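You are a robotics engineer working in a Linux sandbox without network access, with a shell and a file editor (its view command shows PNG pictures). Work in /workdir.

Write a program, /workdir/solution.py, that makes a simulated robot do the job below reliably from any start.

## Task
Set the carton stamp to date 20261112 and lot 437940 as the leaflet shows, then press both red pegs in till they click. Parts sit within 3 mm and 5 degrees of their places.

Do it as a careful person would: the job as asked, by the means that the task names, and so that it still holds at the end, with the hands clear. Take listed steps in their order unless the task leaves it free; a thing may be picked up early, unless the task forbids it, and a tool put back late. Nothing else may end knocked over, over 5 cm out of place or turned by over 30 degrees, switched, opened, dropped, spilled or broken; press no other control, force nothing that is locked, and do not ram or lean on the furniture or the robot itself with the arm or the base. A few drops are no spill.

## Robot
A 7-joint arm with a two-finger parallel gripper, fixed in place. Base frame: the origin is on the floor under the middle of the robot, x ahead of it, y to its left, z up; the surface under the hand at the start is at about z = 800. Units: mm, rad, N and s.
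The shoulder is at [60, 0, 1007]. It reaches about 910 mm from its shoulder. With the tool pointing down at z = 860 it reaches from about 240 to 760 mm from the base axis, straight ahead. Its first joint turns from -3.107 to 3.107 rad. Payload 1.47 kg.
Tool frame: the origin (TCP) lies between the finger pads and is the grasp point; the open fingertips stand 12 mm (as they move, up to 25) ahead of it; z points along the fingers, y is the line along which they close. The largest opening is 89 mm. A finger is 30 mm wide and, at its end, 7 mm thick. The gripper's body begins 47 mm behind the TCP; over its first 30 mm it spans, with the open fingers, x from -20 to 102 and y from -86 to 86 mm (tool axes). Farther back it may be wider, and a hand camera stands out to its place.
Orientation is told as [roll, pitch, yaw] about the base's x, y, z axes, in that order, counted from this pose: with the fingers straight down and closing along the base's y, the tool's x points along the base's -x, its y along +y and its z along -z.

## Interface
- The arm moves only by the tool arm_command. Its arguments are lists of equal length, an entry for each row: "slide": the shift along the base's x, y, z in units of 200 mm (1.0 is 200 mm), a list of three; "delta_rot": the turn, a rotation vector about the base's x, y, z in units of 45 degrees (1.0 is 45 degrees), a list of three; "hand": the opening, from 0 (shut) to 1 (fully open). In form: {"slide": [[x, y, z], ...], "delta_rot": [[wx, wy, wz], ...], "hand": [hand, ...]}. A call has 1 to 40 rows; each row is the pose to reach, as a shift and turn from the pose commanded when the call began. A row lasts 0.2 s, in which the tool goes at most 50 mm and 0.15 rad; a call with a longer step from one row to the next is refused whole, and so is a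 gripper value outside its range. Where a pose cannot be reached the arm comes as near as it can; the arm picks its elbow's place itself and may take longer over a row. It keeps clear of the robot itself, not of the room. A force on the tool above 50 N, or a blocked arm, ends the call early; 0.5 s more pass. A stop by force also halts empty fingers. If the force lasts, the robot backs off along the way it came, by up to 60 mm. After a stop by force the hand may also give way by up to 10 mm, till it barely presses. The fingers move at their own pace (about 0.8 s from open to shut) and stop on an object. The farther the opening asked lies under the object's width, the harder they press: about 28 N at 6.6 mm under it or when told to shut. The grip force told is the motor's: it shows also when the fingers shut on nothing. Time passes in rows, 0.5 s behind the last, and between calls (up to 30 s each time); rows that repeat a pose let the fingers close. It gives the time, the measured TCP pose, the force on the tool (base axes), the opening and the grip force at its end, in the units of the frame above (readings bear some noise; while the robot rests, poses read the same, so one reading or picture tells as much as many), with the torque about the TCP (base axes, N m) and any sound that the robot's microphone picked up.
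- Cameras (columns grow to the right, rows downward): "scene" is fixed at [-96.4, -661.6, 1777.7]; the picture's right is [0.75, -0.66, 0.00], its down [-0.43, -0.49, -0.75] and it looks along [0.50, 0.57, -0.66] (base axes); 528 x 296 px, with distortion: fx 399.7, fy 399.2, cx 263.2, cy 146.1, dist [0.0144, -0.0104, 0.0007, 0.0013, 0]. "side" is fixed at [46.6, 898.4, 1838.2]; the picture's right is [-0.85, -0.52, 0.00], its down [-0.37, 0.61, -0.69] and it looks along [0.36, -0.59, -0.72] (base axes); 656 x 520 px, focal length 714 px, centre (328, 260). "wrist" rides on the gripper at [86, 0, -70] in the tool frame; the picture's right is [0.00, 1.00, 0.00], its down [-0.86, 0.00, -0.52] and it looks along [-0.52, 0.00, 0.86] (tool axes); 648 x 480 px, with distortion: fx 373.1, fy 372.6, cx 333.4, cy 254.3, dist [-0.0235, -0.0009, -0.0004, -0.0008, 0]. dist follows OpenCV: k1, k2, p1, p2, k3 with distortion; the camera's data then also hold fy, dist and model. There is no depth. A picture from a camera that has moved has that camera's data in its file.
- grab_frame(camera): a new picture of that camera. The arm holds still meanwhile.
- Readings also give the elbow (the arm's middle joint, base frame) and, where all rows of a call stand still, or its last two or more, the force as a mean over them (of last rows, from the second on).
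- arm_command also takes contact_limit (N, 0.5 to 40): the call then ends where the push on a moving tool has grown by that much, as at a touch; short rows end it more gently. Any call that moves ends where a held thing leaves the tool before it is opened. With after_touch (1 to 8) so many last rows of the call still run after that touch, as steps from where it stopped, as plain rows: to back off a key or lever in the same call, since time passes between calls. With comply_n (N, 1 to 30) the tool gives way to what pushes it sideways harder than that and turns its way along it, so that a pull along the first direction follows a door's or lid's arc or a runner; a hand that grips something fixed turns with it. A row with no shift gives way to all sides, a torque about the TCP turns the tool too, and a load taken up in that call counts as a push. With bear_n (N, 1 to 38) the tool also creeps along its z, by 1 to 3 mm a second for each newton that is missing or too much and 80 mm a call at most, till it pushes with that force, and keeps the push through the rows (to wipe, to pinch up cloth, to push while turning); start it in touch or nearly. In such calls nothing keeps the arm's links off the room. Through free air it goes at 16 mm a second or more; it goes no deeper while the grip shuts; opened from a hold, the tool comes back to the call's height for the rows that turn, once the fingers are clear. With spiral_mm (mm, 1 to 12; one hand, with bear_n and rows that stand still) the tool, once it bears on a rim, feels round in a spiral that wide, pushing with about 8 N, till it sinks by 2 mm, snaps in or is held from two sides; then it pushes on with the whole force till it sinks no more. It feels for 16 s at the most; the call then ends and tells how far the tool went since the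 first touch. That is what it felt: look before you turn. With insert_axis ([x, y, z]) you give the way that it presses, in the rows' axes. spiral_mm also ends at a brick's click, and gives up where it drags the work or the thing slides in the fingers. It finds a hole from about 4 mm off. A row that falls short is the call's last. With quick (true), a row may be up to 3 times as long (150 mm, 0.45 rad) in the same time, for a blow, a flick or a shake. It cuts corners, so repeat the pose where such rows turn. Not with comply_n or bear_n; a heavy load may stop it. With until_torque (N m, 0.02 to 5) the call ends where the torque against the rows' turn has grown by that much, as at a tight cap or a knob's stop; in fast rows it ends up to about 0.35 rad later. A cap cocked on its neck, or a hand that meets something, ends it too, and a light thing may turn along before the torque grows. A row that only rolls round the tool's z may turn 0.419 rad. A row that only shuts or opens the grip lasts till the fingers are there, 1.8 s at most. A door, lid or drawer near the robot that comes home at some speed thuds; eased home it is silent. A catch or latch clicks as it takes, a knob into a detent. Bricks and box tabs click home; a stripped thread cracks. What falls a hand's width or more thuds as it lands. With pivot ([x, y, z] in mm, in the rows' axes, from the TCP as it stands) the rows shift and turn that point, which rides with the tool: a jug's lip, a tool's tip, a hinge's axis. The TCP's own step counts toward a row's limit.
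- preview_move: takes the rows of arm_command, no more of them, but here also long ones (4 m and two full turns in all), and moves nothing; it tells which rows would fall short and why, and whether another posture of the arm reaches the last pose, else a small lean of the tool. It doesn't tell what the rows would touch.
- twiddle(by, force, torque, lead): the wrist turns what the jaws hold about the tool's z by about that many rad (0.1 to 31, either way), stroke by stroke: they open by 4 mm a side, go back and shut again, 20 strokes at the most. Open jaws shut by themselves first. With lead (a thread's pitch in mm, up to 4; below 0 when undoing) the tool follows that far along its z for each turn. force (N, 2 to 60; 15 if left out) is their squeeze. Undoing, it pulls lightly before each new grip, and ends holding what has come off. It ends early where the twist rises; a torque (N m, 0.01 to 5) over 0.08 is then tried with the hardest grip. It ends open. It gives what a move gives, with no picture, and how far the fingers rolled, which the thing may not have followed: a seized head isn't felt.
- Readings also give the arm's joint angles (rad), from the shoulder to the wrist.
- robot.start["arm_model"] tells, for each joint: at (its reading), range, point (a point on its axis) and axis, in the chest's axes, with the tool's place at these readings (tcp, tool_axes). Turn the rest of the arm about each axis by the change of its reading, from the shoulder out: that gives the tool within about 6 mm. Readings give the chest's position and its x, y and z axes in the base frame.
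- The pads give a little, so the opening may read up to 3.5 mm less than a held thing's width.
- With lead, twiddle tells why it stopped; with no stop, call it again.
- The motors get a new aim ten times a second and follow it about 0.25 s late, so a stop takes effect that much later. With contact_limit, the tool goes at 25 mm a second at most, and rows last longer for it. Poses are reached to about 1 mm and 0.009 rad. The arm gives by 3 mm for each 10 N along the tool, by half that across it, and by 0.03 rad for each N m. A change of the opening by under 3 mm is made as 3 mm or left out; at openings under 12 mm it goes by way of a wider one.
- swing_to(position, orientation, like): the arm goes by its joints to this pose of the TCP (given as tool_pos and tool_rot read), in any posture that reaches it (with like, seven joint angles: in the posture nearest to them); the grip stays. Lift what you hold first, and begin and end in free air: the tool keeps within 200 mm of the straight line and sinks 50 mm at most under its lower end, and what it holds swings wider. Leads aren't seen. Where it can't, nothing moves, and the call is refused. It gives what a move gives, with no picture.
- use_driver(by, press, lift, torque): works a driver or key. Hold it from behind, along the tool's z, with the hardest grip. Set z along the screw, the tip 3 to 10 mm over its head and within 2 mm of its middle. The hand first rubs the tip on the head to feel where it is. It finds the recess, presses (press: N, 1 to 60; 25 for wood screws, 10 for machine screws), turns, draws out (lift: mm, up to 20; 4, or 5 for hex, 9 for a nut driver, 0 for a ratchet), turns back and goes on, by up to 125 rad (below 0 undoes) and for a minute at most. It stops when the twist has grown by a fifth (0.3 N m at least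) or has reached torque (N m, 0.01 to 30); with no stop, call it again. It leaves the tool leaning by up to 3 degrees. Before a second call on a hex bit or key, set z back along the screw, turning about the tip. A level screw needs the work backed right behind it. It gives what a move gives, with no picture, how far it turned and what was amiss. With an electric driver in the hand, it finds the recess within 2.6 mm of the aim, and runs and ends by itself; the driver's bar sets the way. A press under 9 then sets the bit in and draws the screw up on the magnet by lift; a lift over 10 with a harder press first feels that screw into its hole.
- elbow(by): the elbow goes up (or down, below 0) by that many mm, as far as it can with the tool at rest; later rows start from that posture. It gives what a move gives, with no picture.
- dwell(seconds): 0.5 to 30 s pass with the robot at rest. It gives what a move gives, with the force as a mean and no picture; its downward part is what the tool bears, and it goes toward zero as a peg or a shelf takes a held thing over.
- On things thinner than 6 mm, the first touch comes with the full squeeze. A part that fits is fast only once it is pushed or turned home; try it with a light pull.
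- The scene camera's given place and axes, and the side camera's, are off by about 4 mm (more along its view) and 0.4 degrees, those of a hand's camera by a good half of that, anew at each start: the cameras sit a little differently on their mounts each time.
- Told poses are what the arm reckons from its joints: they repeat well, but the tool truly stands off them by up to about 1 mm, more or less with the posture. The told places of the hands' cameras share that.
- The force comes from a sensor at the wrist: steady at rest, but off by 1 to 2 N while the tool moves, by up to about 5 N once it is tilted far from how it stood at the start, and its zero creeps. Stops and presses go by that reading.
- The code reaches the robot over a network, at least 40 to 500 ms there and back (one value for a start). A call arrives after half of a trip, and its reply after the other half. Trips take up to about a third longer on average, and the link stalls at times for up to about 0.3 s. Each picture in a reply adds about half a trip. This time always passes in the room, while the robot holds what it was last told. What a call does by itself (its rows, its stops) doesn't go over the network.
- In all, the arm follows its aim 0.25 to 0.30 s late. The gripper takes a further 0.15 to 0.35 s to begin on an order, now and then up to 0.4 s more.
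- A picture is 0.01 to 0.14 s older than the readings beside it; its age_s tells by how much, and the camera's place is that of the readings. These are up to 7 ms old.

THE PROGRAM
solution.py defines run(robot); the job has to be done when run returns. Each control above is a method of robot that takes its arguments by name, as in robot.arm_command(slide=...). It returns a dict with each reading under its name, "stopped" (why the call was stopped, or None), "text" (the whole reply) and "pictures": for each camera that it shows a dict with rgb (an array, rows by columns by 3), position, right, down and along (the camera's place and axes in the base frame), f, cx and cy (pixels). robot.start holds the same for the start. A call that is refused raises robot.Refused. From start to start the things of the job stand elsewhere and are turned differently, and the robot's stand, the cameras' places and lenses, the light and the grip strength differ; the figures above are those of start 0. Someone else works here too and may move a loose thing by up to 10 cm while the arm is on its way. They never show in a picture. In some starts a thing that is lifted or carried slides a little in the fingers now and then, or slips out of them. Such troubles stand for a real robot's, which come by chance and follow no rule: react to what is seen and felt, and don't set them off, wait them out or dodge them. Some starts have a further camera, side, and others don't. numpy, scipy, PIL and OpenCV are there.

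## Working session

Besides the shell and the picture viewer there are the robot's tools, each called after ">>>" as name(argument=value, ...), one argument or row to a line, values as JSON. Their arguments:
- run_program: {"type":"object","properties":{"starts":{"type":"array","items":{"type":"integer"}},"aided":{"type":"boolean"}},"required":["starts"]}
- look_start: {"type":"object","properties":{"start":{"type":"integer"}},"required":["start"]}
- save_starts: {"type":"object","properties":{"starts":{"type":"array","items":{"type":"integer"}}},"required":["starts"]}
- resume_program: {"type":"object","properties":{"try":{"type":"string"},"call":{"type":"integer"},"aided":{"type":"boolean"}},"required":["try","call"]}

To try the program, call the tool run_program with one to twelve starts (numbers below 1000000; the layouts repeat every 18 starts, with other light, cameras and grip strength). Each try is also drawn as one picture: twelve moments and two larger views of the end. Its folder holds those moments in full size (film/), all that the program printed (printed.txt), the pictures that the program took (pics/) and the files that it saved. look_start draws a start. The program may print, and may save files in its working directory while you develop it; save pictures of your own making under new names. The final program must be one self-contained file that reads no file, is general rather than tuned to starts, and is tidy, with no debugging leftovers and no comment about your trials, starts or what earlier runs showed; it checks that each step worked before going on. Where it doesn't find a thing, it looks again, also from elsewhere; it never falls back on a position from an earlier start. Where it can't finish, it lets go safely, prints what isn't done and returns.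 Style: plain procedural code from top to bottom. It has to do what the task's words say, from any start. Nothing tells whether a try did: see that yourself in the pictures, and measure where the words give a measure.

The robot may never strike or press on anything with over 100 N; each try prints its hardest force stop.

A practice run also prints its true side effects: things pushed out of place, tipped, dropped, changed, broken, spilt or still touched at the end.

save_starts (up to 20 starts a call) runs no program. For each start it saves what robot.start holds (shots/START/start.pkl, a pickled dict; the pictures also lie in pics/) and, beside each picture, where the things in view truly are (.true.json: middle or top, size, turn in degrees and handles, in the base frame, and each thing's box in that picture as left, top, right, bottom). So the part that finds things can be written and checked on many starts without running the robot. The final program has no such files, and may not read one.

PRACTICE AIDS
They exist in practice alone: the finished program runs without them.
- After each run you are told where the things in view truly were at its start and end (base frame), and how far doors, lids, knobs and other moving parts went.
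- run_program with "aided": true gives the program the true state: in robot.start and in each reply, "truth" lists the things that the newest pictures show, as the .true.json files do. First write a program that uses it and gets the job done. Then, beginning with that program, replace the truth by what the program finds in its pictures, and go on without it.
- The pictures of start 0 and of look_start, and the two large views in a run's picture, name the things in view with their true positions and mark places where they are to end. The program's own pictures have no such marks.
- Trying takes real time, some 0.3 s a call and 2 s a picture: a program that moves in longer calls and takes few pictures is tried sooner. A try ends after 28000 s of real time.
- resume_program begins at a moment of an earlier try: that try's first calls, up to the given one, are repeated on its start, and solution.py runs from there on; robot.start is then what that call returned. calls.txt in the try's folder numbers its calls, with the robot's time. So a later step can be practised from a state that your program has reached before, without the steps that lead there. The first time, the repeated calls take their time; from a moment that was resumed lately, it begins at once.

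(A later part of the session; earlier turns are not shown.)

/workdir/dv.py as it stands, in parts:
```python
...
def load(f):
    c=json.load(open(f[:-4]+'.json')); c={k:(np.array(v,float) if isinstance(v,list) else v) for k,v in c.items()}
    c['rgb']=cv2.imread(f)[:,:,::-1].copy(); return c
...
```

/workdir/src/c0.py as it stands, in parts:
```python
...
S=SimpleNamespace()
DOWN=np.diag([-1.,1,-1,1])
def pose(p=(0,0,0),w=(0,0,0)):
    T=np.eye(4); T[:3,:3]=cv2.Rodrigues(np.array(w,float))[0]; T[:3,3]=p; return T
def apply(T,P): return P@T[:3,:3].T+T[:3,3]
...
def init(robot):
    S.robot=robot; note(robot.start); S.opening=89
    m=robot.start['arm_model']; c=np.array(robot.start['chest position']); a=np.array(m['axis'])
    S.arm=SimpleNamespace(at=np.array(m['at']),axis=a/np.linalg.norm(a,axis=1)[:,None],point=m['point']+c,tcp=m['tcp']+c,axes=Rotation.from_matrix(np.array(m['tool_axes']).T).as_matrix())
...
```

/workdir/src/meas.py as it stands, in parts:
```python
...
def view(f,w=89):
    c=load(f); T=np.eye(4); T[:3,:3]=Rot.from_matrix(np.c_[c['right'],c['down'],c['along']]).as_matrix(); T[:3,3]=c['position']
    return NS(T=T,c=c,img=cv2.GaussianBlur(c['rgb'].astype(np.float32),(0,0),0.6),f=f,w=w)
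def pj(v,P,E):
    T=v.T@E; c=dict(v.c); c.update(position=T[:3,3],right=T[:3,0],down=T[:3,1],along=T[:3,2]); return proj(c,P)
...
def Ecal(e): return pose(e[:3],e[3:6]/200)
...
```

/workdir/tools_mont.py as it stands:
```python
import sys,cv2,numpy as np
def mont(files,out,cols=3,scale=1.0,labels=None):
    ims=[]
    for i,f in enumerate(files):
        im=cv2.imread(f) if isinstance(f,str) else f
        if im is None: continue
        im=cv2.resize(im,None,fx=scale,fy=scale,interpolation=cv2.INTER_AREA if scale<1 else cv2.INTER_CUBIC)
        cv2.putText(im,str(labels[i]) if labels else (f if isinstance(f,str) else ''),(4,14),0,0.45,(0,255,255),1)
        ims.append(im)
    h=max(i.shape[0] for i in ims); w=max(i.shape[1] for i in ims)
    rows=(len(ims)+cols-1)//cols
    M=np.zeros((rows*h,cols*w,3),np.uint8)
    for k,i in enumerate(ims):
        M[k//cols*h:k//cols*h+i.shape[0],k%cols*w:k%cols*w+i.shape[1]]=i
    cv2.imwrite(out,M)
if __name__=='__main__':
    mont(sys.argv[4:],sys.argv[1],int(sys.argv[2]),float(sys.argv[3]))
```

View /workdir/start0/pics/000_scene.png

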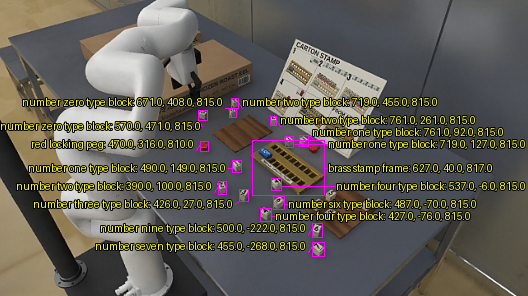

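View /workdir/shots/0/pics/000_side.png

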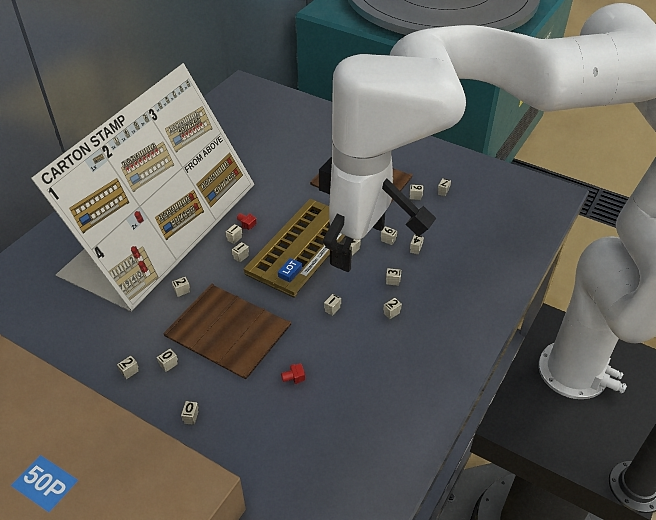

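```bash
cd /workdir && cat solution.py | tail -30; ls shots/0 shots/0/pics; python3 - <<'E'
import pickle,json
s=pickle.load(open('shots/0/start.pkl','rb'))
for k,v in s.items():
    if k=='pictures':
        for c,p in v.items(): print(c,{a:(b if a!='rgb' else b.shape) for a,b in p.items()})
    else: print(k,str(v)[:1200])
t=json.load(open('shots/0/pics/000_scene.true.json')); print(str(t)[:1500])
L=pickle.load(open('runs/007_start36/log.pkl','rb')); print(type(L), L.keys() if isinstance(L,dict) else len(L))
E
```

```text
    n=int(1+max(np.linalg.norm(np.diff(F[:,:3,3],axis=0),axis=1).max()*29/44,np.linalg.norm(rotvec(F[1:,:3,:3]@F[:-1,:3,:3].transpose(0,2,1)),axis=1).max()*29/0.135))
    F=forward(Q[0]+np.linspace(0,1,n+1)[:,None]*(Q[1]-Q[0]))[0]; F[:,2,3]=np.linspace(a[2,3],b[2,3],n+1)
    way=([a] if a[2,3]>S.tool[2,3]+1 else [])+list(F[1:-1])+[b]+([T] if b[2,3]>T[2,3]+1 else [])
    r=follow(way); print('q',Q[1].round(2),ok,S.reply['joint angles'],S.reply['clock']); return r
MOUNT=pose((85.3,1,-70.6),(0,-0.543,0))
def viewpose(c,az,tilt,spin=0):
    T=pose(c,(0,0,az))@pose(w=(0,-tilt,0))@pose(w=(0,0,spin))@DOWN
    return T@np.linalg.inv(MOUNT)
def lookat(t,dist,az,tilt,spin=0):
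    return viewpose(np.array(t)-dist*np.array([np.cos(az)*np.sin(tilt),np.sin(az)*np.sin(tilt),-np.cos(tilt)]),az,tilt,spin)
def snap(tag,cam='wrist'):
    p=S.robot.grab_frame(camera=cam)['pictures'][cam]; p=dict(p); p.pop('rgb'); p['tag']=tag; p['w']=S.reply['grip_width']; p['tool']=S.tool; S.log.append(p)
def sw(T):
    Q,ok=inverse([T]); t=S.reply['clock']
    o=note(S.robot.swing_to(position=T[:3,3].tolist(),orientation=Rotation.from_matrix((T@DOWN)[:3,:3]).as_euler('xyz').tolist(),like=Q[0].tolist()))
    print('swing',Q[0].round(2),o['joint angles'],round(o['clock']-t,1),(S.tool[:3,3]-T[:3,3]).round(1),o['text'].split('\n')[-1][:80] if 'chest' not in o['text'].split('\n')[-1] else '')
def el(b):
    t=S.reply['clock']; T=S.tool; o=note(S.robot.elbow(by=b)); print('elbow',o['joint angles'],o['elbow'],round(o['clock']-t,1),(S.tool[:3,3]-T[:3,3]).round(1),[l for l in o['text'].split('\n') if ':' not in l])
def run(robot):
    init(robot); S.opening=40
    V=lambda x,y,z,a,t=0: pose((x,y,z),(0,0,a))@pose(w=(0,t,0))@DOWN
    sw(V(500,0,950,1.57))
    for T in (V(500,300,900,1.8),V(500,-250,900,1.2),V(500,0,900,3.1),V(600,100,900,-1.0),V(450,-200,900,-2.5),V(500,200,900,1.57)):
        travel(T)
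    el(200); el(200)
    for T in (V(500,300,900,1.8),V(500,-250,900,1.2),V(500,0,900,3.1),V(600,100,900,-1.0),V(450,-200,900,-2.5),V(500,200,900,1.57)):
        sw(T)
    for z in (860,900,860,900): follow([V(500,200,z,1.57)]); print(S.reply['joint angles'],S.reply['clock'])
    note(robot.dwell(seconds=5)); print(S.reply['joint angles'])
    travel(V(400,-200,900,-2.5)); el(100)
shots/0:
pics
start.pkl

shots/0/pics:
000_scene.json
000_scene.png
000_scene.true.json
000_side.json
000_side.png
000_side.true.json
000_wrist.json
000_wrist.png
000_wrist.true.json
stopped None
text clock: 0.0
tool_pos: [390.9, 248.3, 1118.6]
tool_rot: [0.0, -0.002, 0.002]
force: [0.0, 0.0, 0.0]
torque: [0.0, 0.0, 0.0]
grip_width: 88.8
grasp_force: 0.0
joint angles: [0.71, -0.206, -0.058, 1.826, -0.012, 1.522, -2.489]
elbow: [54.9, -7.8, 1304.9]
chest position: [-0.2, -0.0, 1007.1]
chest axes: [[1.0, 0.0004, 0.0], [-0.0004, 1.0, 0.0], [0.0, 0.0, 1.0]]
clock 0.0
tool_pos [390.9, 248.3, 1118.6]
tool_rot [0.0, -0.002, 0.002]
force [0.0, 0.0, 0.0]
torque [0.0, 0.0, 0.0]
grip_width 88.8
grasp_force 0.0
joint angles [0.71, -0.206, -0.058, 1.826, -0.012, 1.522, -2.489]
elbow [54.9, -7.8, 1304.9]
chest position [-0.2, -0.0, 1007.1]
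chest axes [[1.0, 0.0004, 0.0], [-0.0004, 1.0, 0.0], [0.0, 0.0, 1.0]]
scene {'position': array([ -96.4, -661.6, 1777.7]), 'right': array([ 0.7522, -0.6589,  0.    ]), 'down': array([-0.4331, -0.4944, -0.7537]), 'along': array([ 0.4966,  0.5669, -0.6572]), 'f': 399.7, 'cx': 263.2, 'cy': 146.1, 'fy': 399.2, 'dist': array([ 0.0144, -0.0104,  0.0007,  0.0013,  0.    ]), 'model': 'radial', 'age_s': 0.117, 'rgb': (296, 528, 3)}
wrist {'position': array([ 305.7,  249.1, 1189.2]), 'right': array([-2.6e-03,  1.0e+00, -1.0e-04]), 'down': array([0.8551, 0.0023, 0.5185]), 'along': array([ 0.5185,  0.0013, -0.8551]), 'f': 373.1, 'cx': 333.4, 'cy': 254.3, 'fy': 372.6, 'dist': array([-0.0235, -0.0009, -0.0004, -0.0008,  0.    ]), 'model': 'radial', 'age_s': 0.039, 'rgb': (480, 648, 3)}
side {'position': array([  46.6,  898.4, 1838.2]), 'right': array([-0.8546, -0.5192,  0.    ]), 'down': array([-0.3735,  0.6148, -0.6946]), 'along': array([ 0.3606, -0.5936, -0.7194]), 'f': 714.3, 'cx': 328.0, 'cy': 260.0, 'age_s': 0.06, 'rgb': (520, 656, 3)}
arm_model {'at': [0.71, -0.20612, -0.0576, 1.82544, -0.01239, 1.52105, -2.48814], 'range': [[-3.05433, 3.05433], [-2.02458, 2.05949], [-3.05433, 3.05433], [-0.05236, 3.15905], [-3.05433, 3.05433], [-1.65806, 3.10669], [-3.05433, 3.05433]], 'point': [[60.0, 0.0, 0.0], [60.0, 0.0, 0.0], [14.5, -39.1, 286.8], [55.4, -7.9, 297.5], [330.4, 201.8, 358.2], [330.4, 201.8, 358.2], [390.8, 248.1, 261.3]], 'axis': [[0.0, 0.0, 1.0], [-0.6518, 0.7584, 0.0], [-0.1552, -0.1334, 0.9788], [-0.608, 0.7938, 0.0118], [0.7926, 0.6078, -0.0488], [-0.6086, 0.7935, -0.0006], [0.0011, 0.0, -1.0]], 'slides': [False, False, False, False, False, False, False], 'tcp': [391.0, 248.1, 111.5], 'tool_axes': [[-1.0, -0.0008, -0.0011], [-0.0008, 1.0, 0.0], [0.0011, 0.0, -1.0]]}
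{'time_s': 0.0, 'things': [{'name': 'brass stamp frame', 'centre': [627.0, 40.0, 817.0], 'size': [244.0, 118.0, 34.0], 'yaw': -90.0, 'tilt': 0, 'foot_top_z': [800.0, 834.0], 'box': [252, 140, 324, 195]}, {'name': 'number two type block', 'centre': [761.0, 261.0, 815.0], 'size': [20.0, 28.0, 30.0], 'yaw': 150.0, 'tilt': 0, 'foot_top_z': [800.0, 830.0], 'box': [270, 116, 276, 125]}, {'name': 'number zero type block', 'centre': [570.0, 471.0, 815.0], 'size': [20.0, 28.0, 30.0], 'yaw': -156.0, 'tilt': 0, 'foot_top_z': [800.0, 830.0], 'box': [198, 110, 207, 120]}, {'name': 'number two type block', 'centre': [719.0, 455.0, 815.0], 'size': [20.0, 28.0, 30.0], 'yaw': 165.0, 'tilt': 0, 'foot_top_z': [800.0, 830.0], 'box': [231, 98, 238, 108]}, {'name': 'number six type block', 'centre': [487.0, -70.0, 815.0], 'size': [20.0, 28.0, 30.0], 'yaw': -88.0, 'tilt': 0, 'foot_top_z': [800.0, 830.0], 'box': [273, 196, 284, 209]}, {'name': 'number one type block', 'centre': [761.0, 92.0, 815.0], 'size': [20.0, 28.0, 30.0], 'yaw': 175.0, 'tilt': 0, 'foot_top_z': [800.0, 830.0], 'box': [299, 135, 308, 146]}, {'name': 'number one type block', 'centre': [490.0, 149.0, 815.0], 'size': [20.0, 28.0, 30.0], 'yaw': -5.0, 'tilt': 0, 'foot_top_z': [800.0, 830.0], 'box': [232, 160, 241, 172]}, {'name': 'number one type block', 'centre': [719.0, 127.0, 815.0], 'size': [20.0, 28.0, 30.0], 'yaw': 171.0, 'tilt': 0, 'foot_top_z': [800.0, 830.0], 'box': [285, 136, 293, 147]}, {'name': 'number two type block', 'ce
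<class 'dict'> dict_keys(['log', 'truth'])
```

```bash
cd /workdir && python3 - <<'E'
import pickle,glob
from tools_mont import mont
for r in (49,):
    L=pickle.load(open(f'runs/007_start{r}/log.pkl','rb'))
    fs=sorted(glob.glob(f'runs/007_start{r}/pics/*wrist.png'))[1:]
    print([l['tag'] for l in L['log']])
    mont(fs[:12],'view/a.png',4,0.75,labels=[l['tag']+f[-14:-10] for l,f in zip(L['log'],fs)])
    mont(fs[12:24],'view/b.png',4,0.75,labels=[l['tag']+f[-14:-10] for l,f in zip(L['log'][12:],fs[12:])])
for r in (36,37,38,41,45,47,48,49,50,53):
    L=pickle.load(open(f'runs/007_start{r}/log.pkl','rb')); print(r,[l['tag'] for l in L['log']][9:])
E
sed -n '/^def run/,$p' runs/007_start49/solution.py
```

```text
['survey', 'survey', 'survey', 'survey', 'survey', 'survey', 'survey', 'survey', 'survey', 'frame', 'frame', 'frame', 'frame', 'part3', 'part3', 'part3', 'part15', 'part15']
36 ['frame', 'frame', 'frame', 'frame', 'part15', 'part15', 'part15', 'glyph2', 'glyph2', 'glyph4', 'glyph4', 'glyph6', 'glyph6', 'glyph8', 'glyph8', 'glyph9', 'glyph9', 'glyph10', 'glyph10', 'glyph11', 'glyph11', 'glyph12', 'glyph12', 'glyph20', 'glyph20', 'glyph21', 'glyph21']
37 ['frame', 'frame', 'frame', 'frame', 'part15', 'part15', 'part15']
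38 ['frame', 'frame', 'frame', 'frame', 'part15', 'part15', 'part15']
41 ['frame', 'frame', 'frame', 'frame', 'part15', 'part15', 'part15']
45 ['frame', 'frame', 'frame', 'frame', 'part10', 'part10', 'part10', 'part15', 'part15', 'part15']
47 ['frame', 'frame', 'frame', 'frame', 'part14', 'part14', 'part14', 'part15', 'part15', 'part15']
48 ['frame', 'part8', 'part8', 'part8', 'part15', 'part15', 'part15']
49 ['frame', 'frame', 'frame', 'frame', 'part3', 'part3', 'part3', 'part15', 'part15']
50 ['frame', 'frame', 'frame', 'frame', 'part1', 'part1', 'part1', 'part6', 'part6', 'part6', 'part15', 'part15', 'part15']
53 ['frame', 'frame', 'frame', 'frame', 'part15', 'part15', 'part15']
def run(robot):
    init(robot); S.log=[]; S.opening=12
    import builtins; global print; print=lambda *a: builtins.print(*a) if a[0]=='SHORT' else None
    tr=robot.start['truth']; F=[t for t in tr if 'frame' in t['name']][0]['centre']
    A=np.arctan2(F[1],F[0]-60); sg=np.sign(robot.start['joint angles'][6]); qs=[]
    for r,tilt,azs in ((420,0.12,(-0.66,-0.22,0.22,0.66)),(600,0.3,(0.72,0.36,0,-0.36,-0.72))):
        for a in azs:
            a+=A; travel(viewpose((60+r*np.cos(a),r*np.sin(a),1170),a,tilt,sg*np.pi/2)); snap('survey'); qs.append(S.reply['joint angles'][2])
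    S.opening=42
    for az,tilt,spin in ((0.0,0.0,sg*1.57),(sg*0.8,0.5,0),(-sg*0.8,0.5,0),(0,0.1,-sg*2.4)):
        T=lookat([F[0],F[1],818],260,A+az,tilt,spin)
        if inverse([T])[1][0]: travel(T,960); snap('frame'); qs.append(S.reply['joint angles'][2])
    for k,t in enumerate(tr):
        if t['tilt']>2:
            c=t['centre']; a=np.arctan2(c[1],c[0]-60)
            for az,tilt,spin in ((0,0.1,1.57),(0.9,0.75,0),(-0.9,0.75,0)):
                T=lookat(c,210,a+az,tilt,spin)
                if inverse([T])[1][0]: travel(T,960); snap('part%d'%k); qs.append(S.reply['joint angles'][2])
    if abs(F[0]-627)+abs(F[1]-40)<3:
        for k,c in [(k,t['centre']) for k,t in enumerate(tr) if k in(2,4,6,8,9,10,11,12)]+[(20,(566,-165,821)),(21,(626,-160,821))]:
            a=np.arctan2(c[1],c[0]-60)
            for tilt in (0.0,0.5):
                travel(lookat([c[0],c[1],c[2]+15],165,a+1.57,tilt),900); snap('glyph%d'%k)
    builtins.print(np.abs(qs).max())
    pickle.dump(dict(log=S.log,truth=tr),open('log.pkl','wb'))
```

View /workdir/view/a.png

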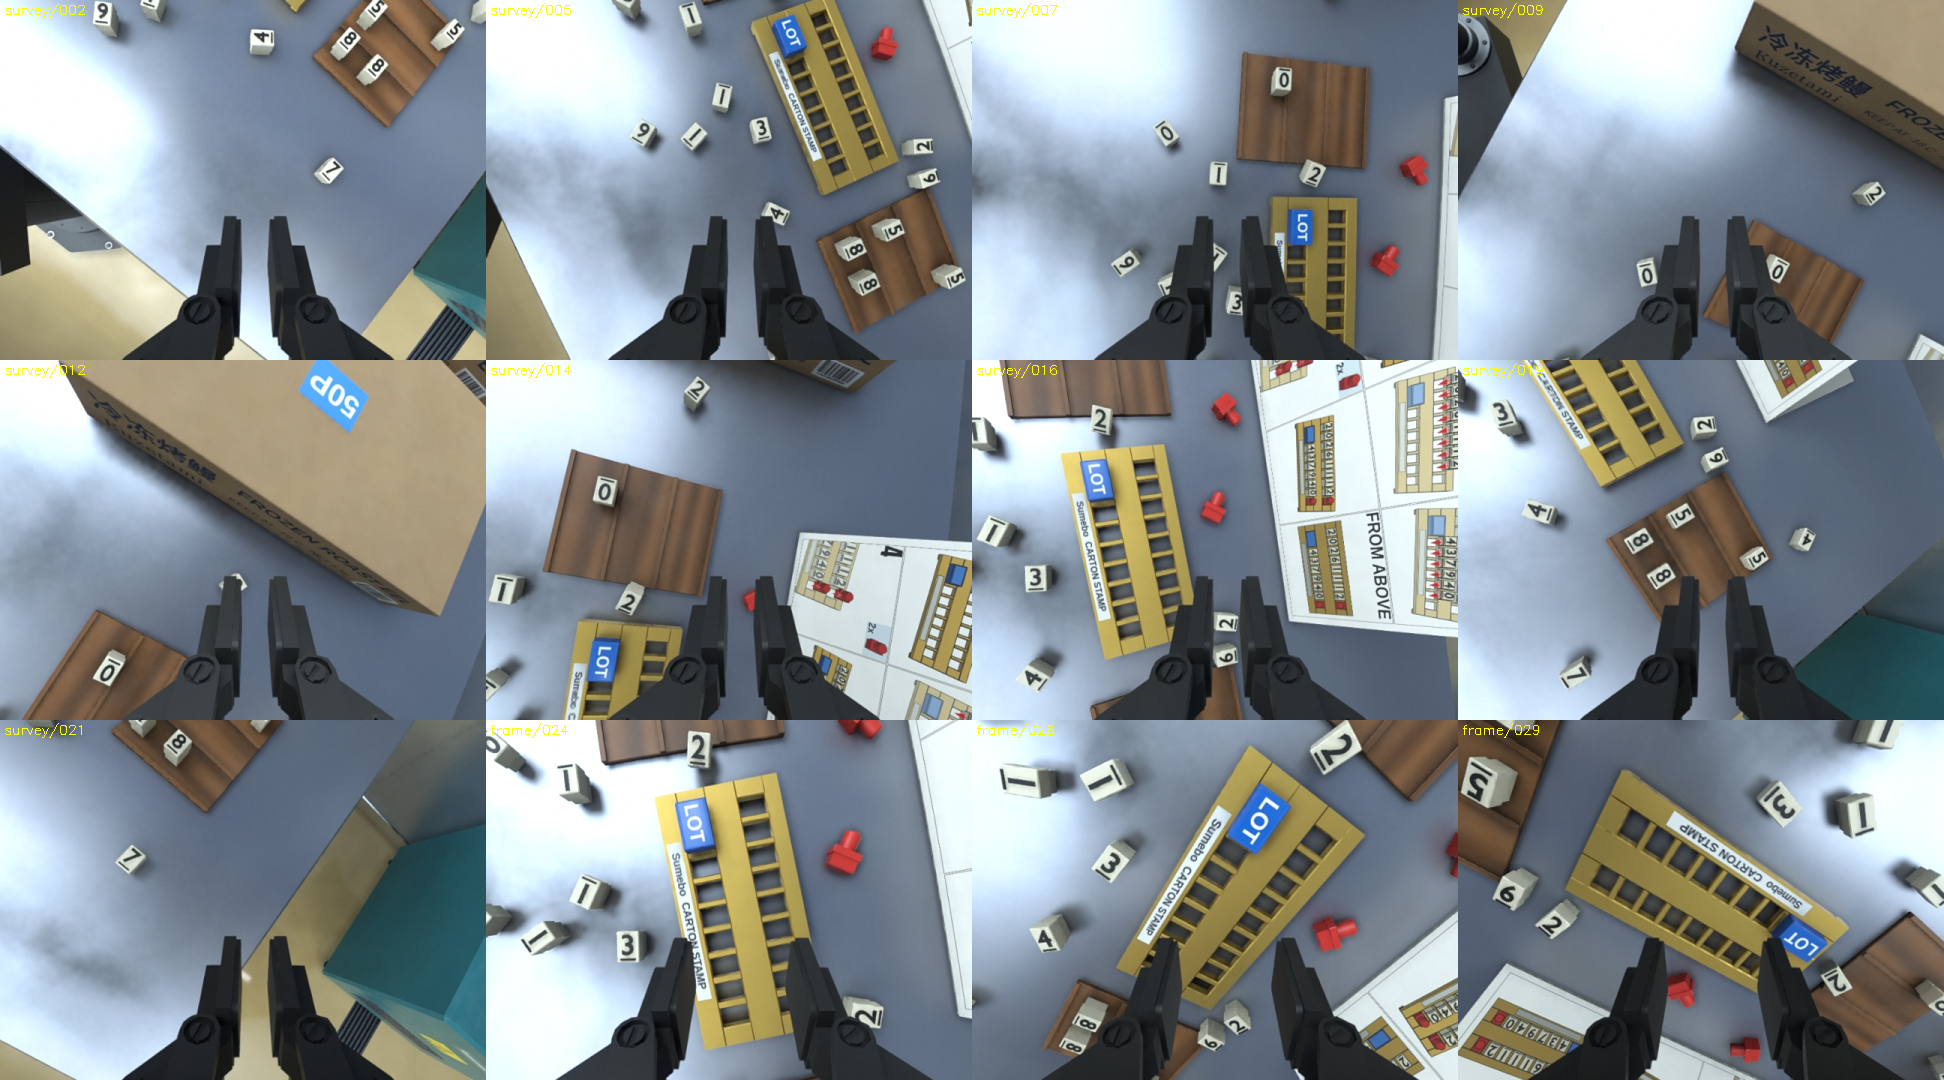

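View /workdir/view/b.png

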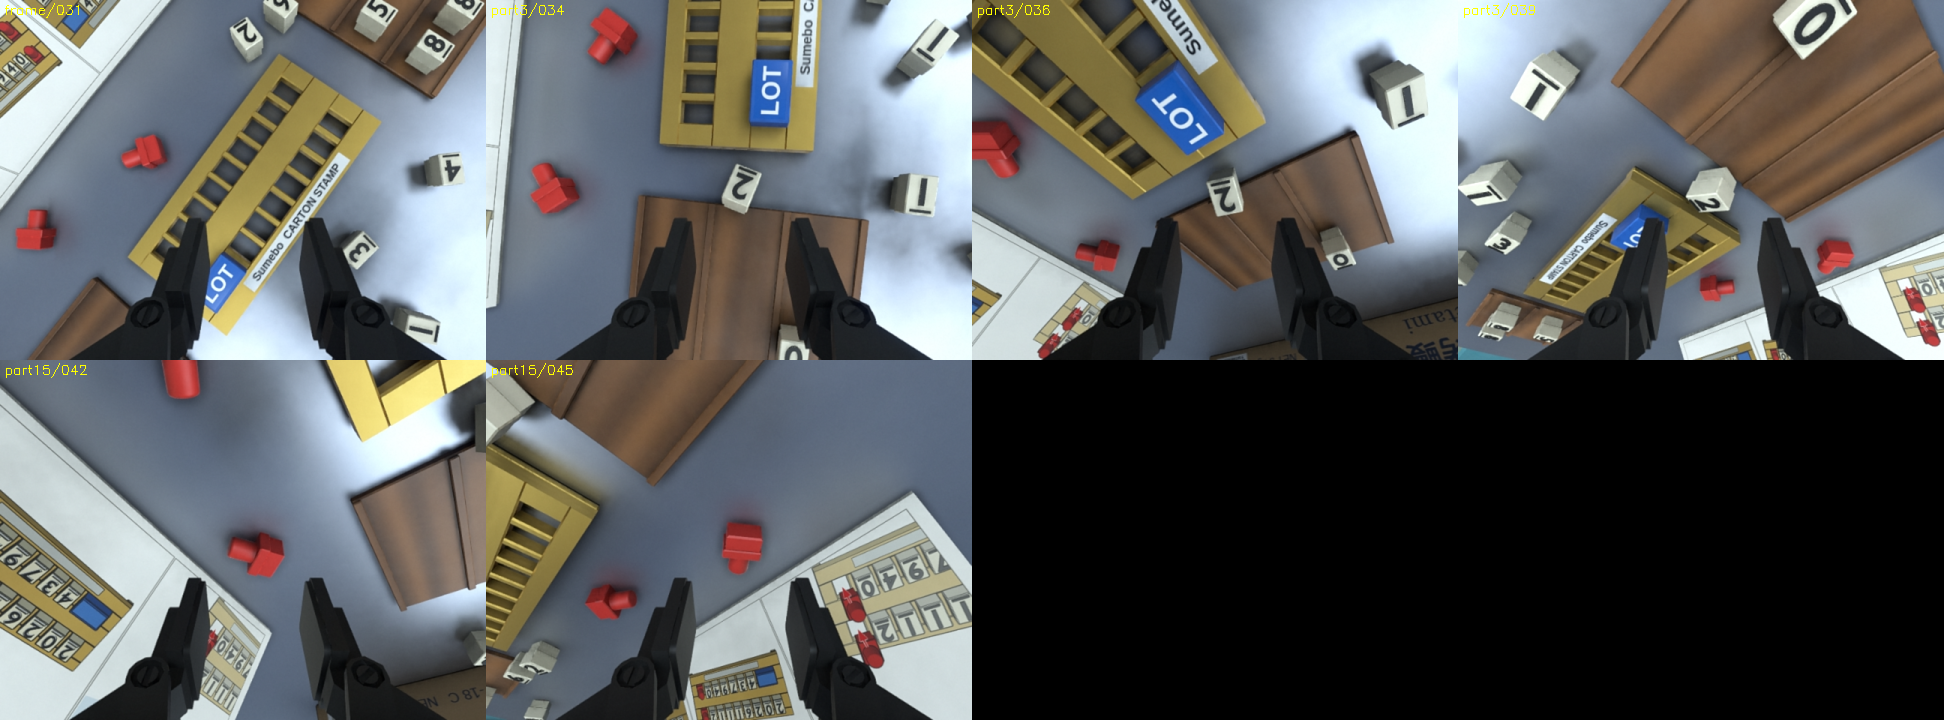

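```bash
cd /workdir && python3 - <<'E'
import glob,os
from tools_mont import mont
mont([f'shots/{i}/pics/000_scene.png' for i in range(18)],'view/a.png',4,0.93)
print([i for i in range(18) if os.path.exists(f'shots/{i}/pics/000_side.png')])
E
```

```text
[0, 1, 2, 3, 4, 5, 6, 7, 8, 9, 10, 11, 12, 13, 14, 15, 16, 17]
```

View /workdir/view/a.png

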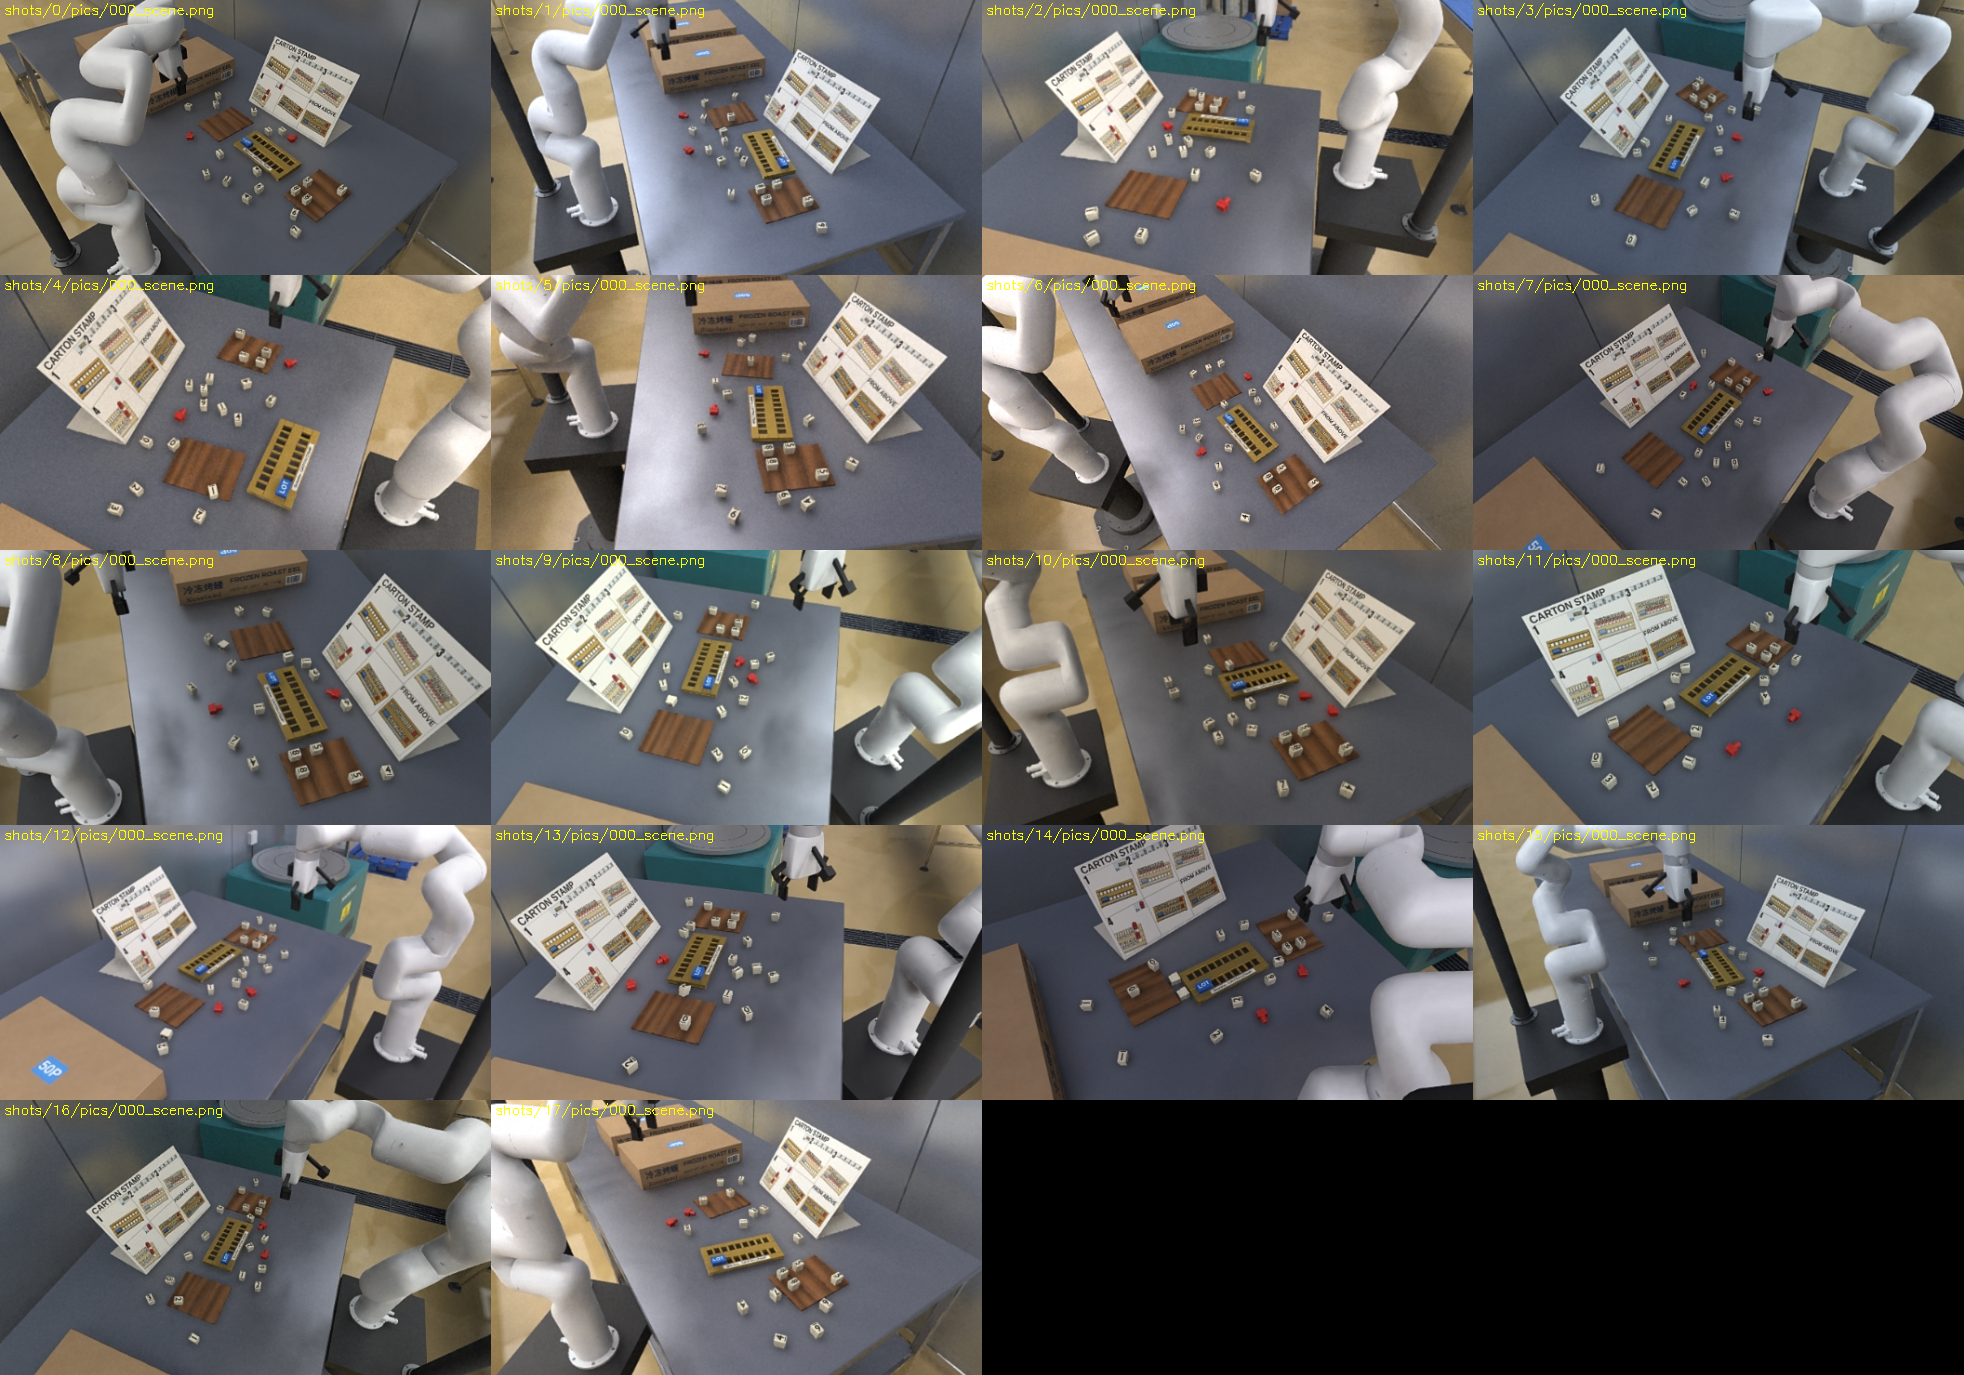

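```bash
cd /workdir && cat > src/stat.py <<'E'
import sys; sys.path.insert(0,'/workdir/src')
from meas import *
cal=pickle.load(open('view/cal.pkl','rb')); print(list(cal)[:3] if isinstance(cal,dict) else type(cal))
for r in (36,37,38,41,45,47,48,49,50,53):
    L=pickle.load(open(f'runs/007_start{r}/log.pkl','rb')); fs=sorted(glob.glob(f'runs/007_start{r}/pics/*wrist.png'))[1:10]
    x=cal[r] if r in cal else cal[str(r)]; E=Ecal(x[3:9]); F=pose((x[0],x[1],800),(0,0,x[2]/100))
    C={k:[] for k in ('top','side','red','brass','blue','label','all')}
    for f in fs:
        v=view(f); eye=(v.T@E)[:3,3]
        def s(k,P):
            u=pj(v,P,E)
            for a in u:
                if 3<a[0]<644 and 3<a[1]<280: C[k].append(v.img[int(round(a[1])),int(round(a[0]))])
        C['all']+=list(v.img[:280:8,::8].reshape(-1,3))
        for t in L['truth']:
            T=pose(t['centre'],(0,0,np.radians(t['yaw'])))
            if 'block' in t['name'] and t['tilt']<2:
                for n in ((1,0),(-1,0),(0,1),(0,-1)):
                    p=apply(T,np.array([n[0]*9.8,n[1]*14,5])); d=eye-p
                    if (T[:3,:3]@np.r_[n,0])@d/np.linalg.norm(d)>0.4: s('side',p[None])
                s('top',apply(T,np.array([[7.5,-6,14],[-7.5,-7,14]])))
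            if 'peg' in t['name']: s('red',T[None,:3,3])
        s('brass',apply(F,np.array([[0,2,18],[50,2,18],[-50,2,18],[0,52,18.]]))); s('blue',apply(F,np.array([[-103,-15,34],[-65,-15,34.]])))
    o=f'{r} '
    for k,c in C.items():
        if not c: continue
        c=np.log(np.array(c)+1); a=c[:,0]-c[:,1]; b=c[:,1]-c[:,2]
        o+=f"{k} a{np.median(a):.2f} b{np.percentile(b,10):.2f}/{np.median(b):.2f}/{np.percentile(b,90):.2f} G{np.exp(np.percentile(c[:,1],90)):.0f} | "
    print(o, 'frame',x[:2].round(),np.degrees(x[2]/100).round())
E
mv src/stat.py src/cstat.py; python3 src/cstat.py
```

```text
['runs/007_start36', 'runs/007_start37', 'runs/007_start38']Traceback (most recent call last):
  File "/workdir/src/cstat.py", line 6, in <module>
    x=cal[r] if r in cal else cal[str(r)]; E=Ecal(x[3:9]); F=pose((x[0],x[1],800),(0,0,x[2]/100))
                              ~~~^^^^^^^^
KeyError: '36'
```

```bash
cd /workdir && python3 - <<'E'
import cv2,numpy as np,glob
from tools_mont import mont
ims=[];lab=[]
for r,k in ((49,3),(49,7),(45,5),(47,6),(36,2),(50,6),(48,5),(53,7)):
    f=sorted(glob.glob(f'runs/007_start{r}/pics/*wrist.png'))[k]
    im=cv2.imread(f); g=np.log(cv2.GaussianBlur(im.astype(np.float32),(0,0),0.8)+4)
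    b=g[...,1]-g[...,0]; a=g[...,2]-g[...,1]
    c=cv2.applyColorMap(np.clip((b+0.35)/0.8*255,0,255).astype(np.uint8),cv2.COLORMAP_TURBO)
    ims+=[im,c]; lab+=[f,'b']
mont(ims,'view/a.png',4,0.72,labels=lab)
E
```

```text
(no output)
```

View /workdir/view/a.png

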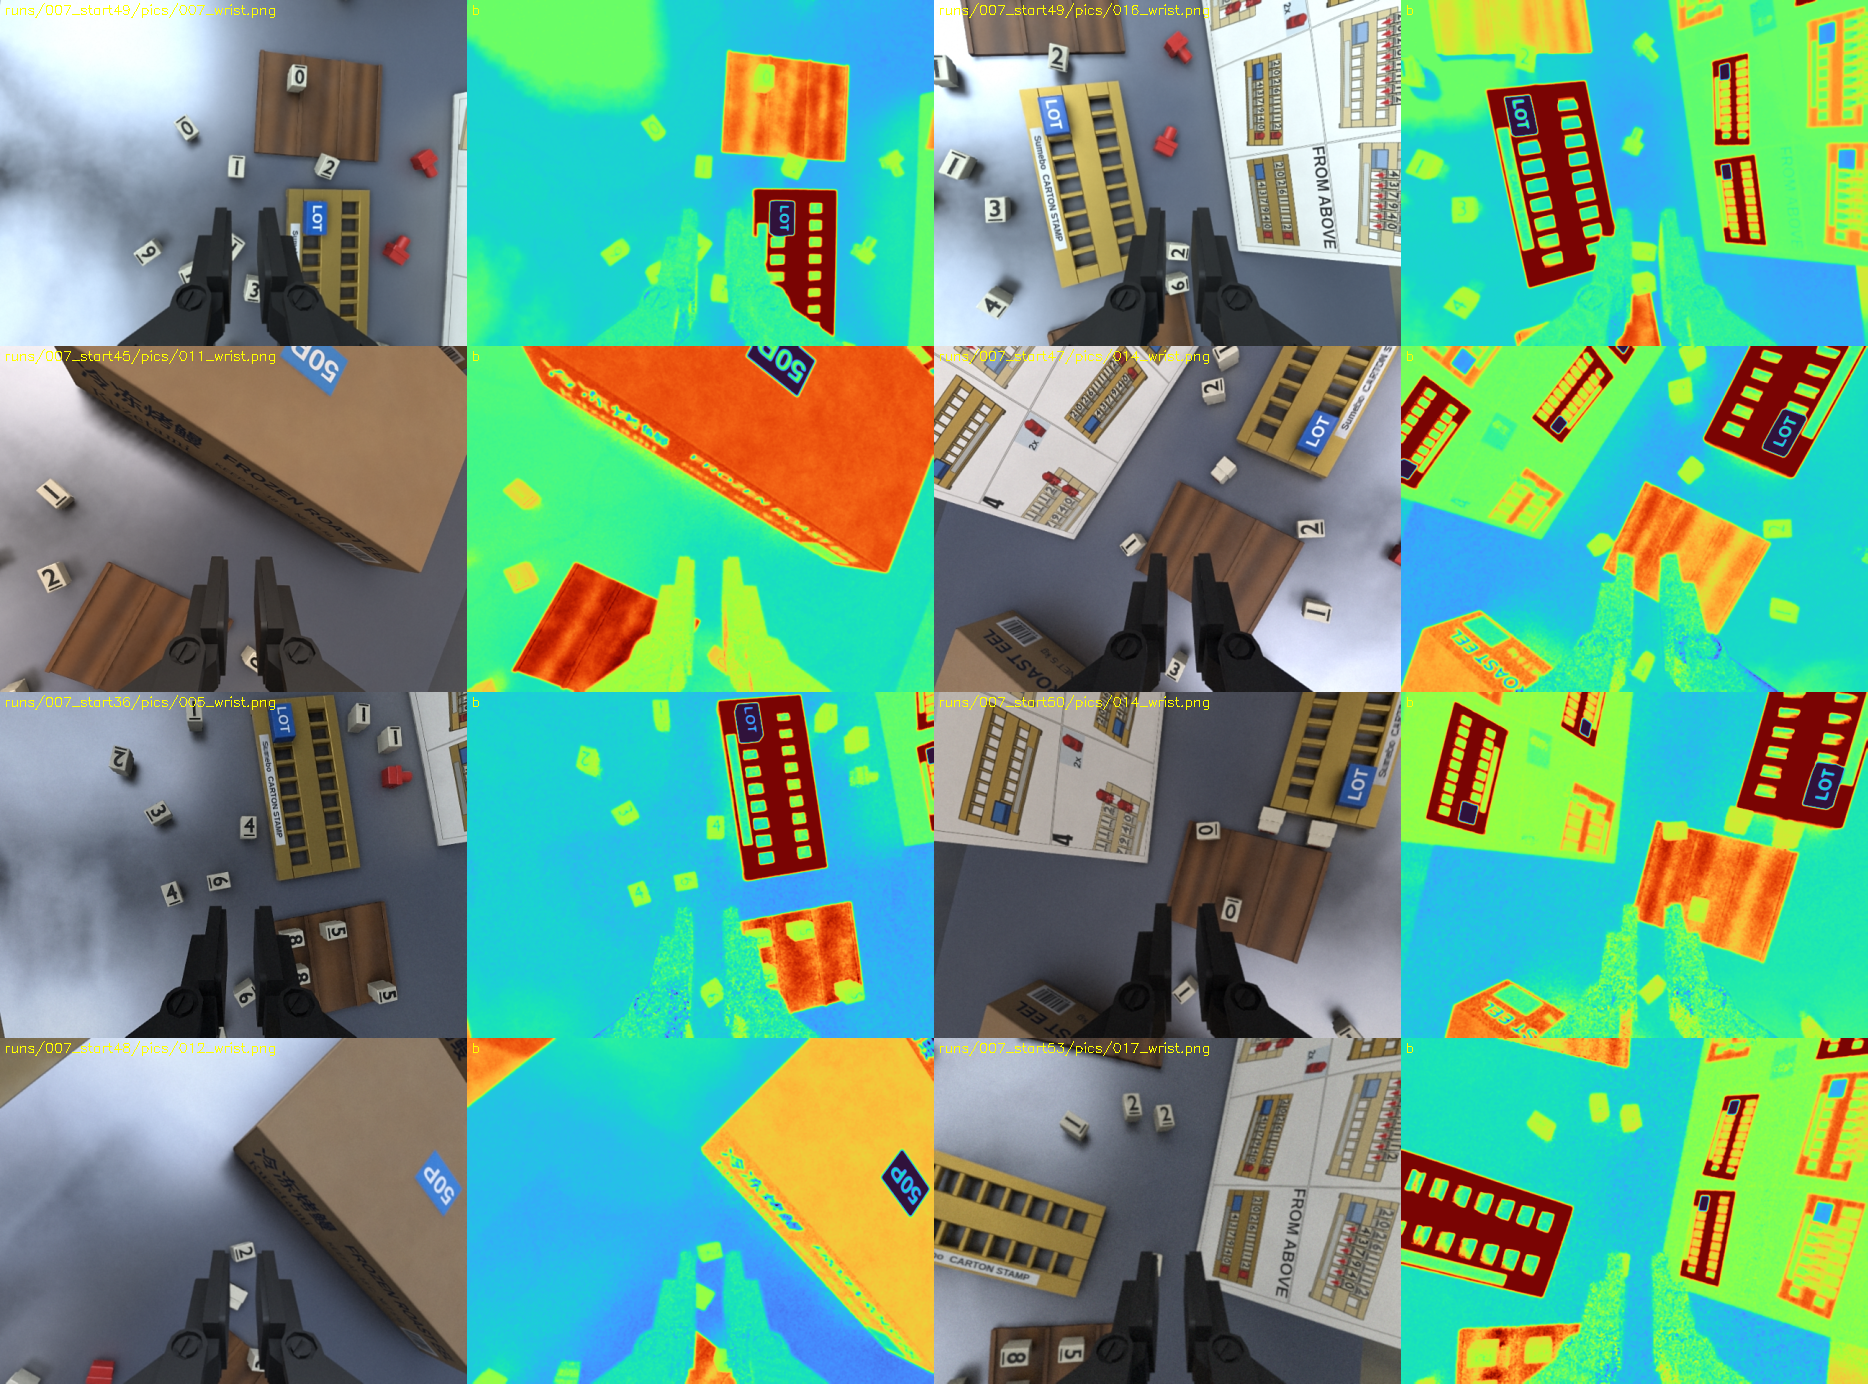

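```bash
cd /workdir && sed -i "s/x=cal\[r\] if r in cal else cal\[str(r)\]/x=cal[f'runs\/007_start{r}']/" src/cstat.py && python3 src/cstat.py; python3 - <<'E'
import sys,pickle,json; sys.path.insert(0,'/workdir/src')
import c0,numpy as np
from c0 import *
from types import SimpleNamespace as N
for s in (12,30):
    st=pickle.load(open(f'/workdir/shots/{s}/start.pkl','rb')); init(N(start=st))
    t=json.load(open(f'/workdir/shots/{s}/pics/000_scene.true.json'))['things']; print([(a['name'][:12],a['centre'],a['yaw'],a['tilt']) for a in t] if s==12 else '',S.arm.point[0])
    p=S.arm.point; print(np.linalg.norm(p[3]-p[0])+np.linalg.norm(p[5]-p[3]))
    F=pose((763,21,800),(0,0,np.radians(t[0]['yaw'])))
    for k in range(9):
        o=[]
        for tilt in (0,-20,-40,-55,20,40,55):
            T=F@pose(((k-4)*24,30.5,25))@pose(w=(0,np.radians(tilt),0))@pose((0,0,25))@DOWN
            v=T[:3,3]-p[0]; a=v@T[:3,2]; o.append(round(np.hypot(np.sqrt(v@v-a*a)-76,246.7-a)))
        print(k,o)
E
```

```text
['runs/007_start36', 'runs/007_start37', 'runs/007_start38']
36 top a-0.01 b0.04/0.06/0.07 G190 | side a0.00 b0.05/0.07/0.08 G118 | red a1.13 b-0.01/-0.00/0.01 G51 | brass a0.15 b0.62/0.64/0.65 G124 | blue a-0.69 b-0.69/-0.62/-0.54 G89 | all a-0.07 b-0.17/-0.12/0.26 G170 |  frame [627.  40.] -90.0
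37 top a0.00 b0.07/0.09/0.09 G178 | side a0.01 b0.09/0.11/0.12 G124 | red a0.94 b0.03/0.03/0.04 G57 | brass a0.17 b0.66/0.66/0.68 G129 | blue a-0.82 b-0.67/-0.65/-0.64 G75 | all a-0.06 b-0.14/-0.09/0.29 G181 |  frame [673.  10.] 86.0
38 top a0.03 b0.08/0.10/0.11 G225 | side a0.05 b0.11/0.12/0.14 G166 | red a0.91 b-0.08/0.04/0.08 G99 | brass a0.18 b0.66/0.67/0.69 G181 | blue a-0.65 b-0.61/-0.59/-0.58 G108 | all a-0.02 b-0.12/-0.07/0.32 G217 |  frame [525. -59.] 3.0
41 top a-0.02 b0.04/0.05/0.06 G214 | side a-0.02 b0.04/0.05/0.07 G169 | red a0.96 b-0.01/-0.00/0.01 G61 | brass a0.14 b0.60/0.61/0.62 G125 | blue a-0.80 b-0.70/-0.67/-0.56 G95 | all a-0.08 b-0.18/-0.13/0.24 G185 |  frame [609. -88.] -96.0
45 top a0.08 b0.12/0.14/0.15 G202 | side a0.10 b0.15/0.16/0.17 G152 | red a1.16 b0.11/0.11/0.11 G60 | brass a0.25 b0.72/0.73/0.76 G141 | blue a-0.54 b-0.59/-0.54/-0.42 G114 | all a0.03 b-0.08/-0.03/0.34 G204 |  frame [563. 316.] -43.0
47 top a0.04 b0.05/0.07/0.08 G225 | side a0.04 b0.07/0.08/0.09 G172 | red a1.20 b0.07/0.07/0.07 G61 | brass a0.20 b0.63/0.64/0.66 G146 | blue a-0.81 b-0.69/-0.67/-0.65 G97 | all a-0.02 b-0.16/-0.10/0.30 G210 |  frame [613.  67.] -90.0
48 top a-0.01 b0.01/0.03/0.04 G189 | side a-0.01 b0.03/0.04/0.06 G136 | red a0.91 b-0.06/-0.04/-0.02 G54 | brass a0.16 b0.60/0.61/0.64 G111 | blue a-0.79 b-0.70/-0.69/-0.68 G82 | all a-0.07 b-0.20/-0.14/0.23 G200 |  frame [763.  22.] -94.0
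49 top a-0.04 b0.01/0.05/0.06 G254 | side a-0.04 b0.06/0.06/0.08 G176 | red a0.97 b0.02/0.04/0.06 G76 | brass a0.11 b0.61/0.62/0.64 G181 | blue a-0.70 b-0.65/-0.61/-0.49 G136 | all a-0.10 b-0.17/-0.09/0.22 G255 |  frame [556. 330.] -45.0
50 top a0.05 b0.09/0.10/0.11 G172 | side a0.06 b0.11/0.12/0.13 G133 | red a1.07 b0.02/0.03/0.05 G47 | brass a0.21 b0.68/0.70/0.72 G129 | blue a-0.82 b-0.66/-0.64/-0.61 G76 | all a-0.01 b-0.14/-0.07/0.34 G165 |  frame [593.  -1.] -86.0
53 top a0.01 b0.07/0.09/0.10 G168 | side a0.03 b0.09/0.11/0.13 G127 | red a1.00 b-0.04/-0.00/0.02 G52 | brass a0.18 b0.65/0.68/0.71 G142 | blue a-0.44 b-0.57/-0.53/-0.49 G90 | all a-0.04 b-0.14/-0.09/0.29 G177 |  frame [379. 365.] 31.0
[('brass stamp ', [763.0, 21.0, 817.0], -94.0, 0), ('number two t', [552.0, -46.0, 815.0], -32.0, 0), ('number zero ', [518.0, 170.0, 815.0], 94.0, 0), ('number two t', [607.0, 454.0, 815.0], -34.0, 0), ('number six t', [601.0, 88.0, 815.0], -67.0, 0), ('number one t', [851.0, 269.0, 815.0], -168.0, 0), ('number one t', [645.0, -42.0, 815.0], -137.0, 0), ('number one t', [654.0, 167.0, 815.0], 40.0, 0), ('number two t', [642.0, 401.0, 810.0], -83.0, 90), ('number four ', [685.0, -317.0, 815.0], 109.0, 0), ('number three', [730.0, 360.0, 821.0], 118.0, 0), ('number seven', [770.0, -346.0, 815.0], -133.0, 0), ('number nine ', [602.0, -90.0, 815.0], -74.0, 0), ('number four ', [544.0, -163.0, 815.0], -49.0, 0), ('number zero ', [613.0, 30.0, 815.0], 66.0, 0), ('red locking ', [538.0, 95.0, 810.0], 162.0, 90)] [  60.     0.  1006.8]
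648.8502072319995
0 [679, 704, 734, 757, 662, 655, 657]
1 [674, 696, 724, 746, 660, 656, 659]
2 [670, 689, 714, 735, 659, 657, 663]
3 [666, 683, 705, 724, 658, 660, 667]
4 [664, 677, 697, 715, 659, 663, 671]
5 [662, 672, 689, 706, 660, 667, 677]
6 [661, 668, 682, 697, 662, 672, 683]
7 [660, 664, 676, 689, 665, 677, 691]
8 [661, 662, 671, 682, 669, 683, 698]
 [5.9900e+01 1.0000e-01 1.0071e+03]
648.8252084384749
0 [679, 704, 734, 758, 662, 655, 657]
1 [674, 696, 724, 746, 660, 656, 660]
2 [670, 689, 714, 735, 659, 657, 663]
3 [666, 683, 705, 725, 658, 660, 667]
4 [664, 677, 697, 715, 659, 663, 672]
5 [662, 672, 689, 706, 660, 667, 677]
6 [661, 668, 682, 697, 662, 672, 684]
7 [661, 664, 676, 689, 665, 677, 691]
8 [661, 662, 671, 682, 669, 684, 699]
```

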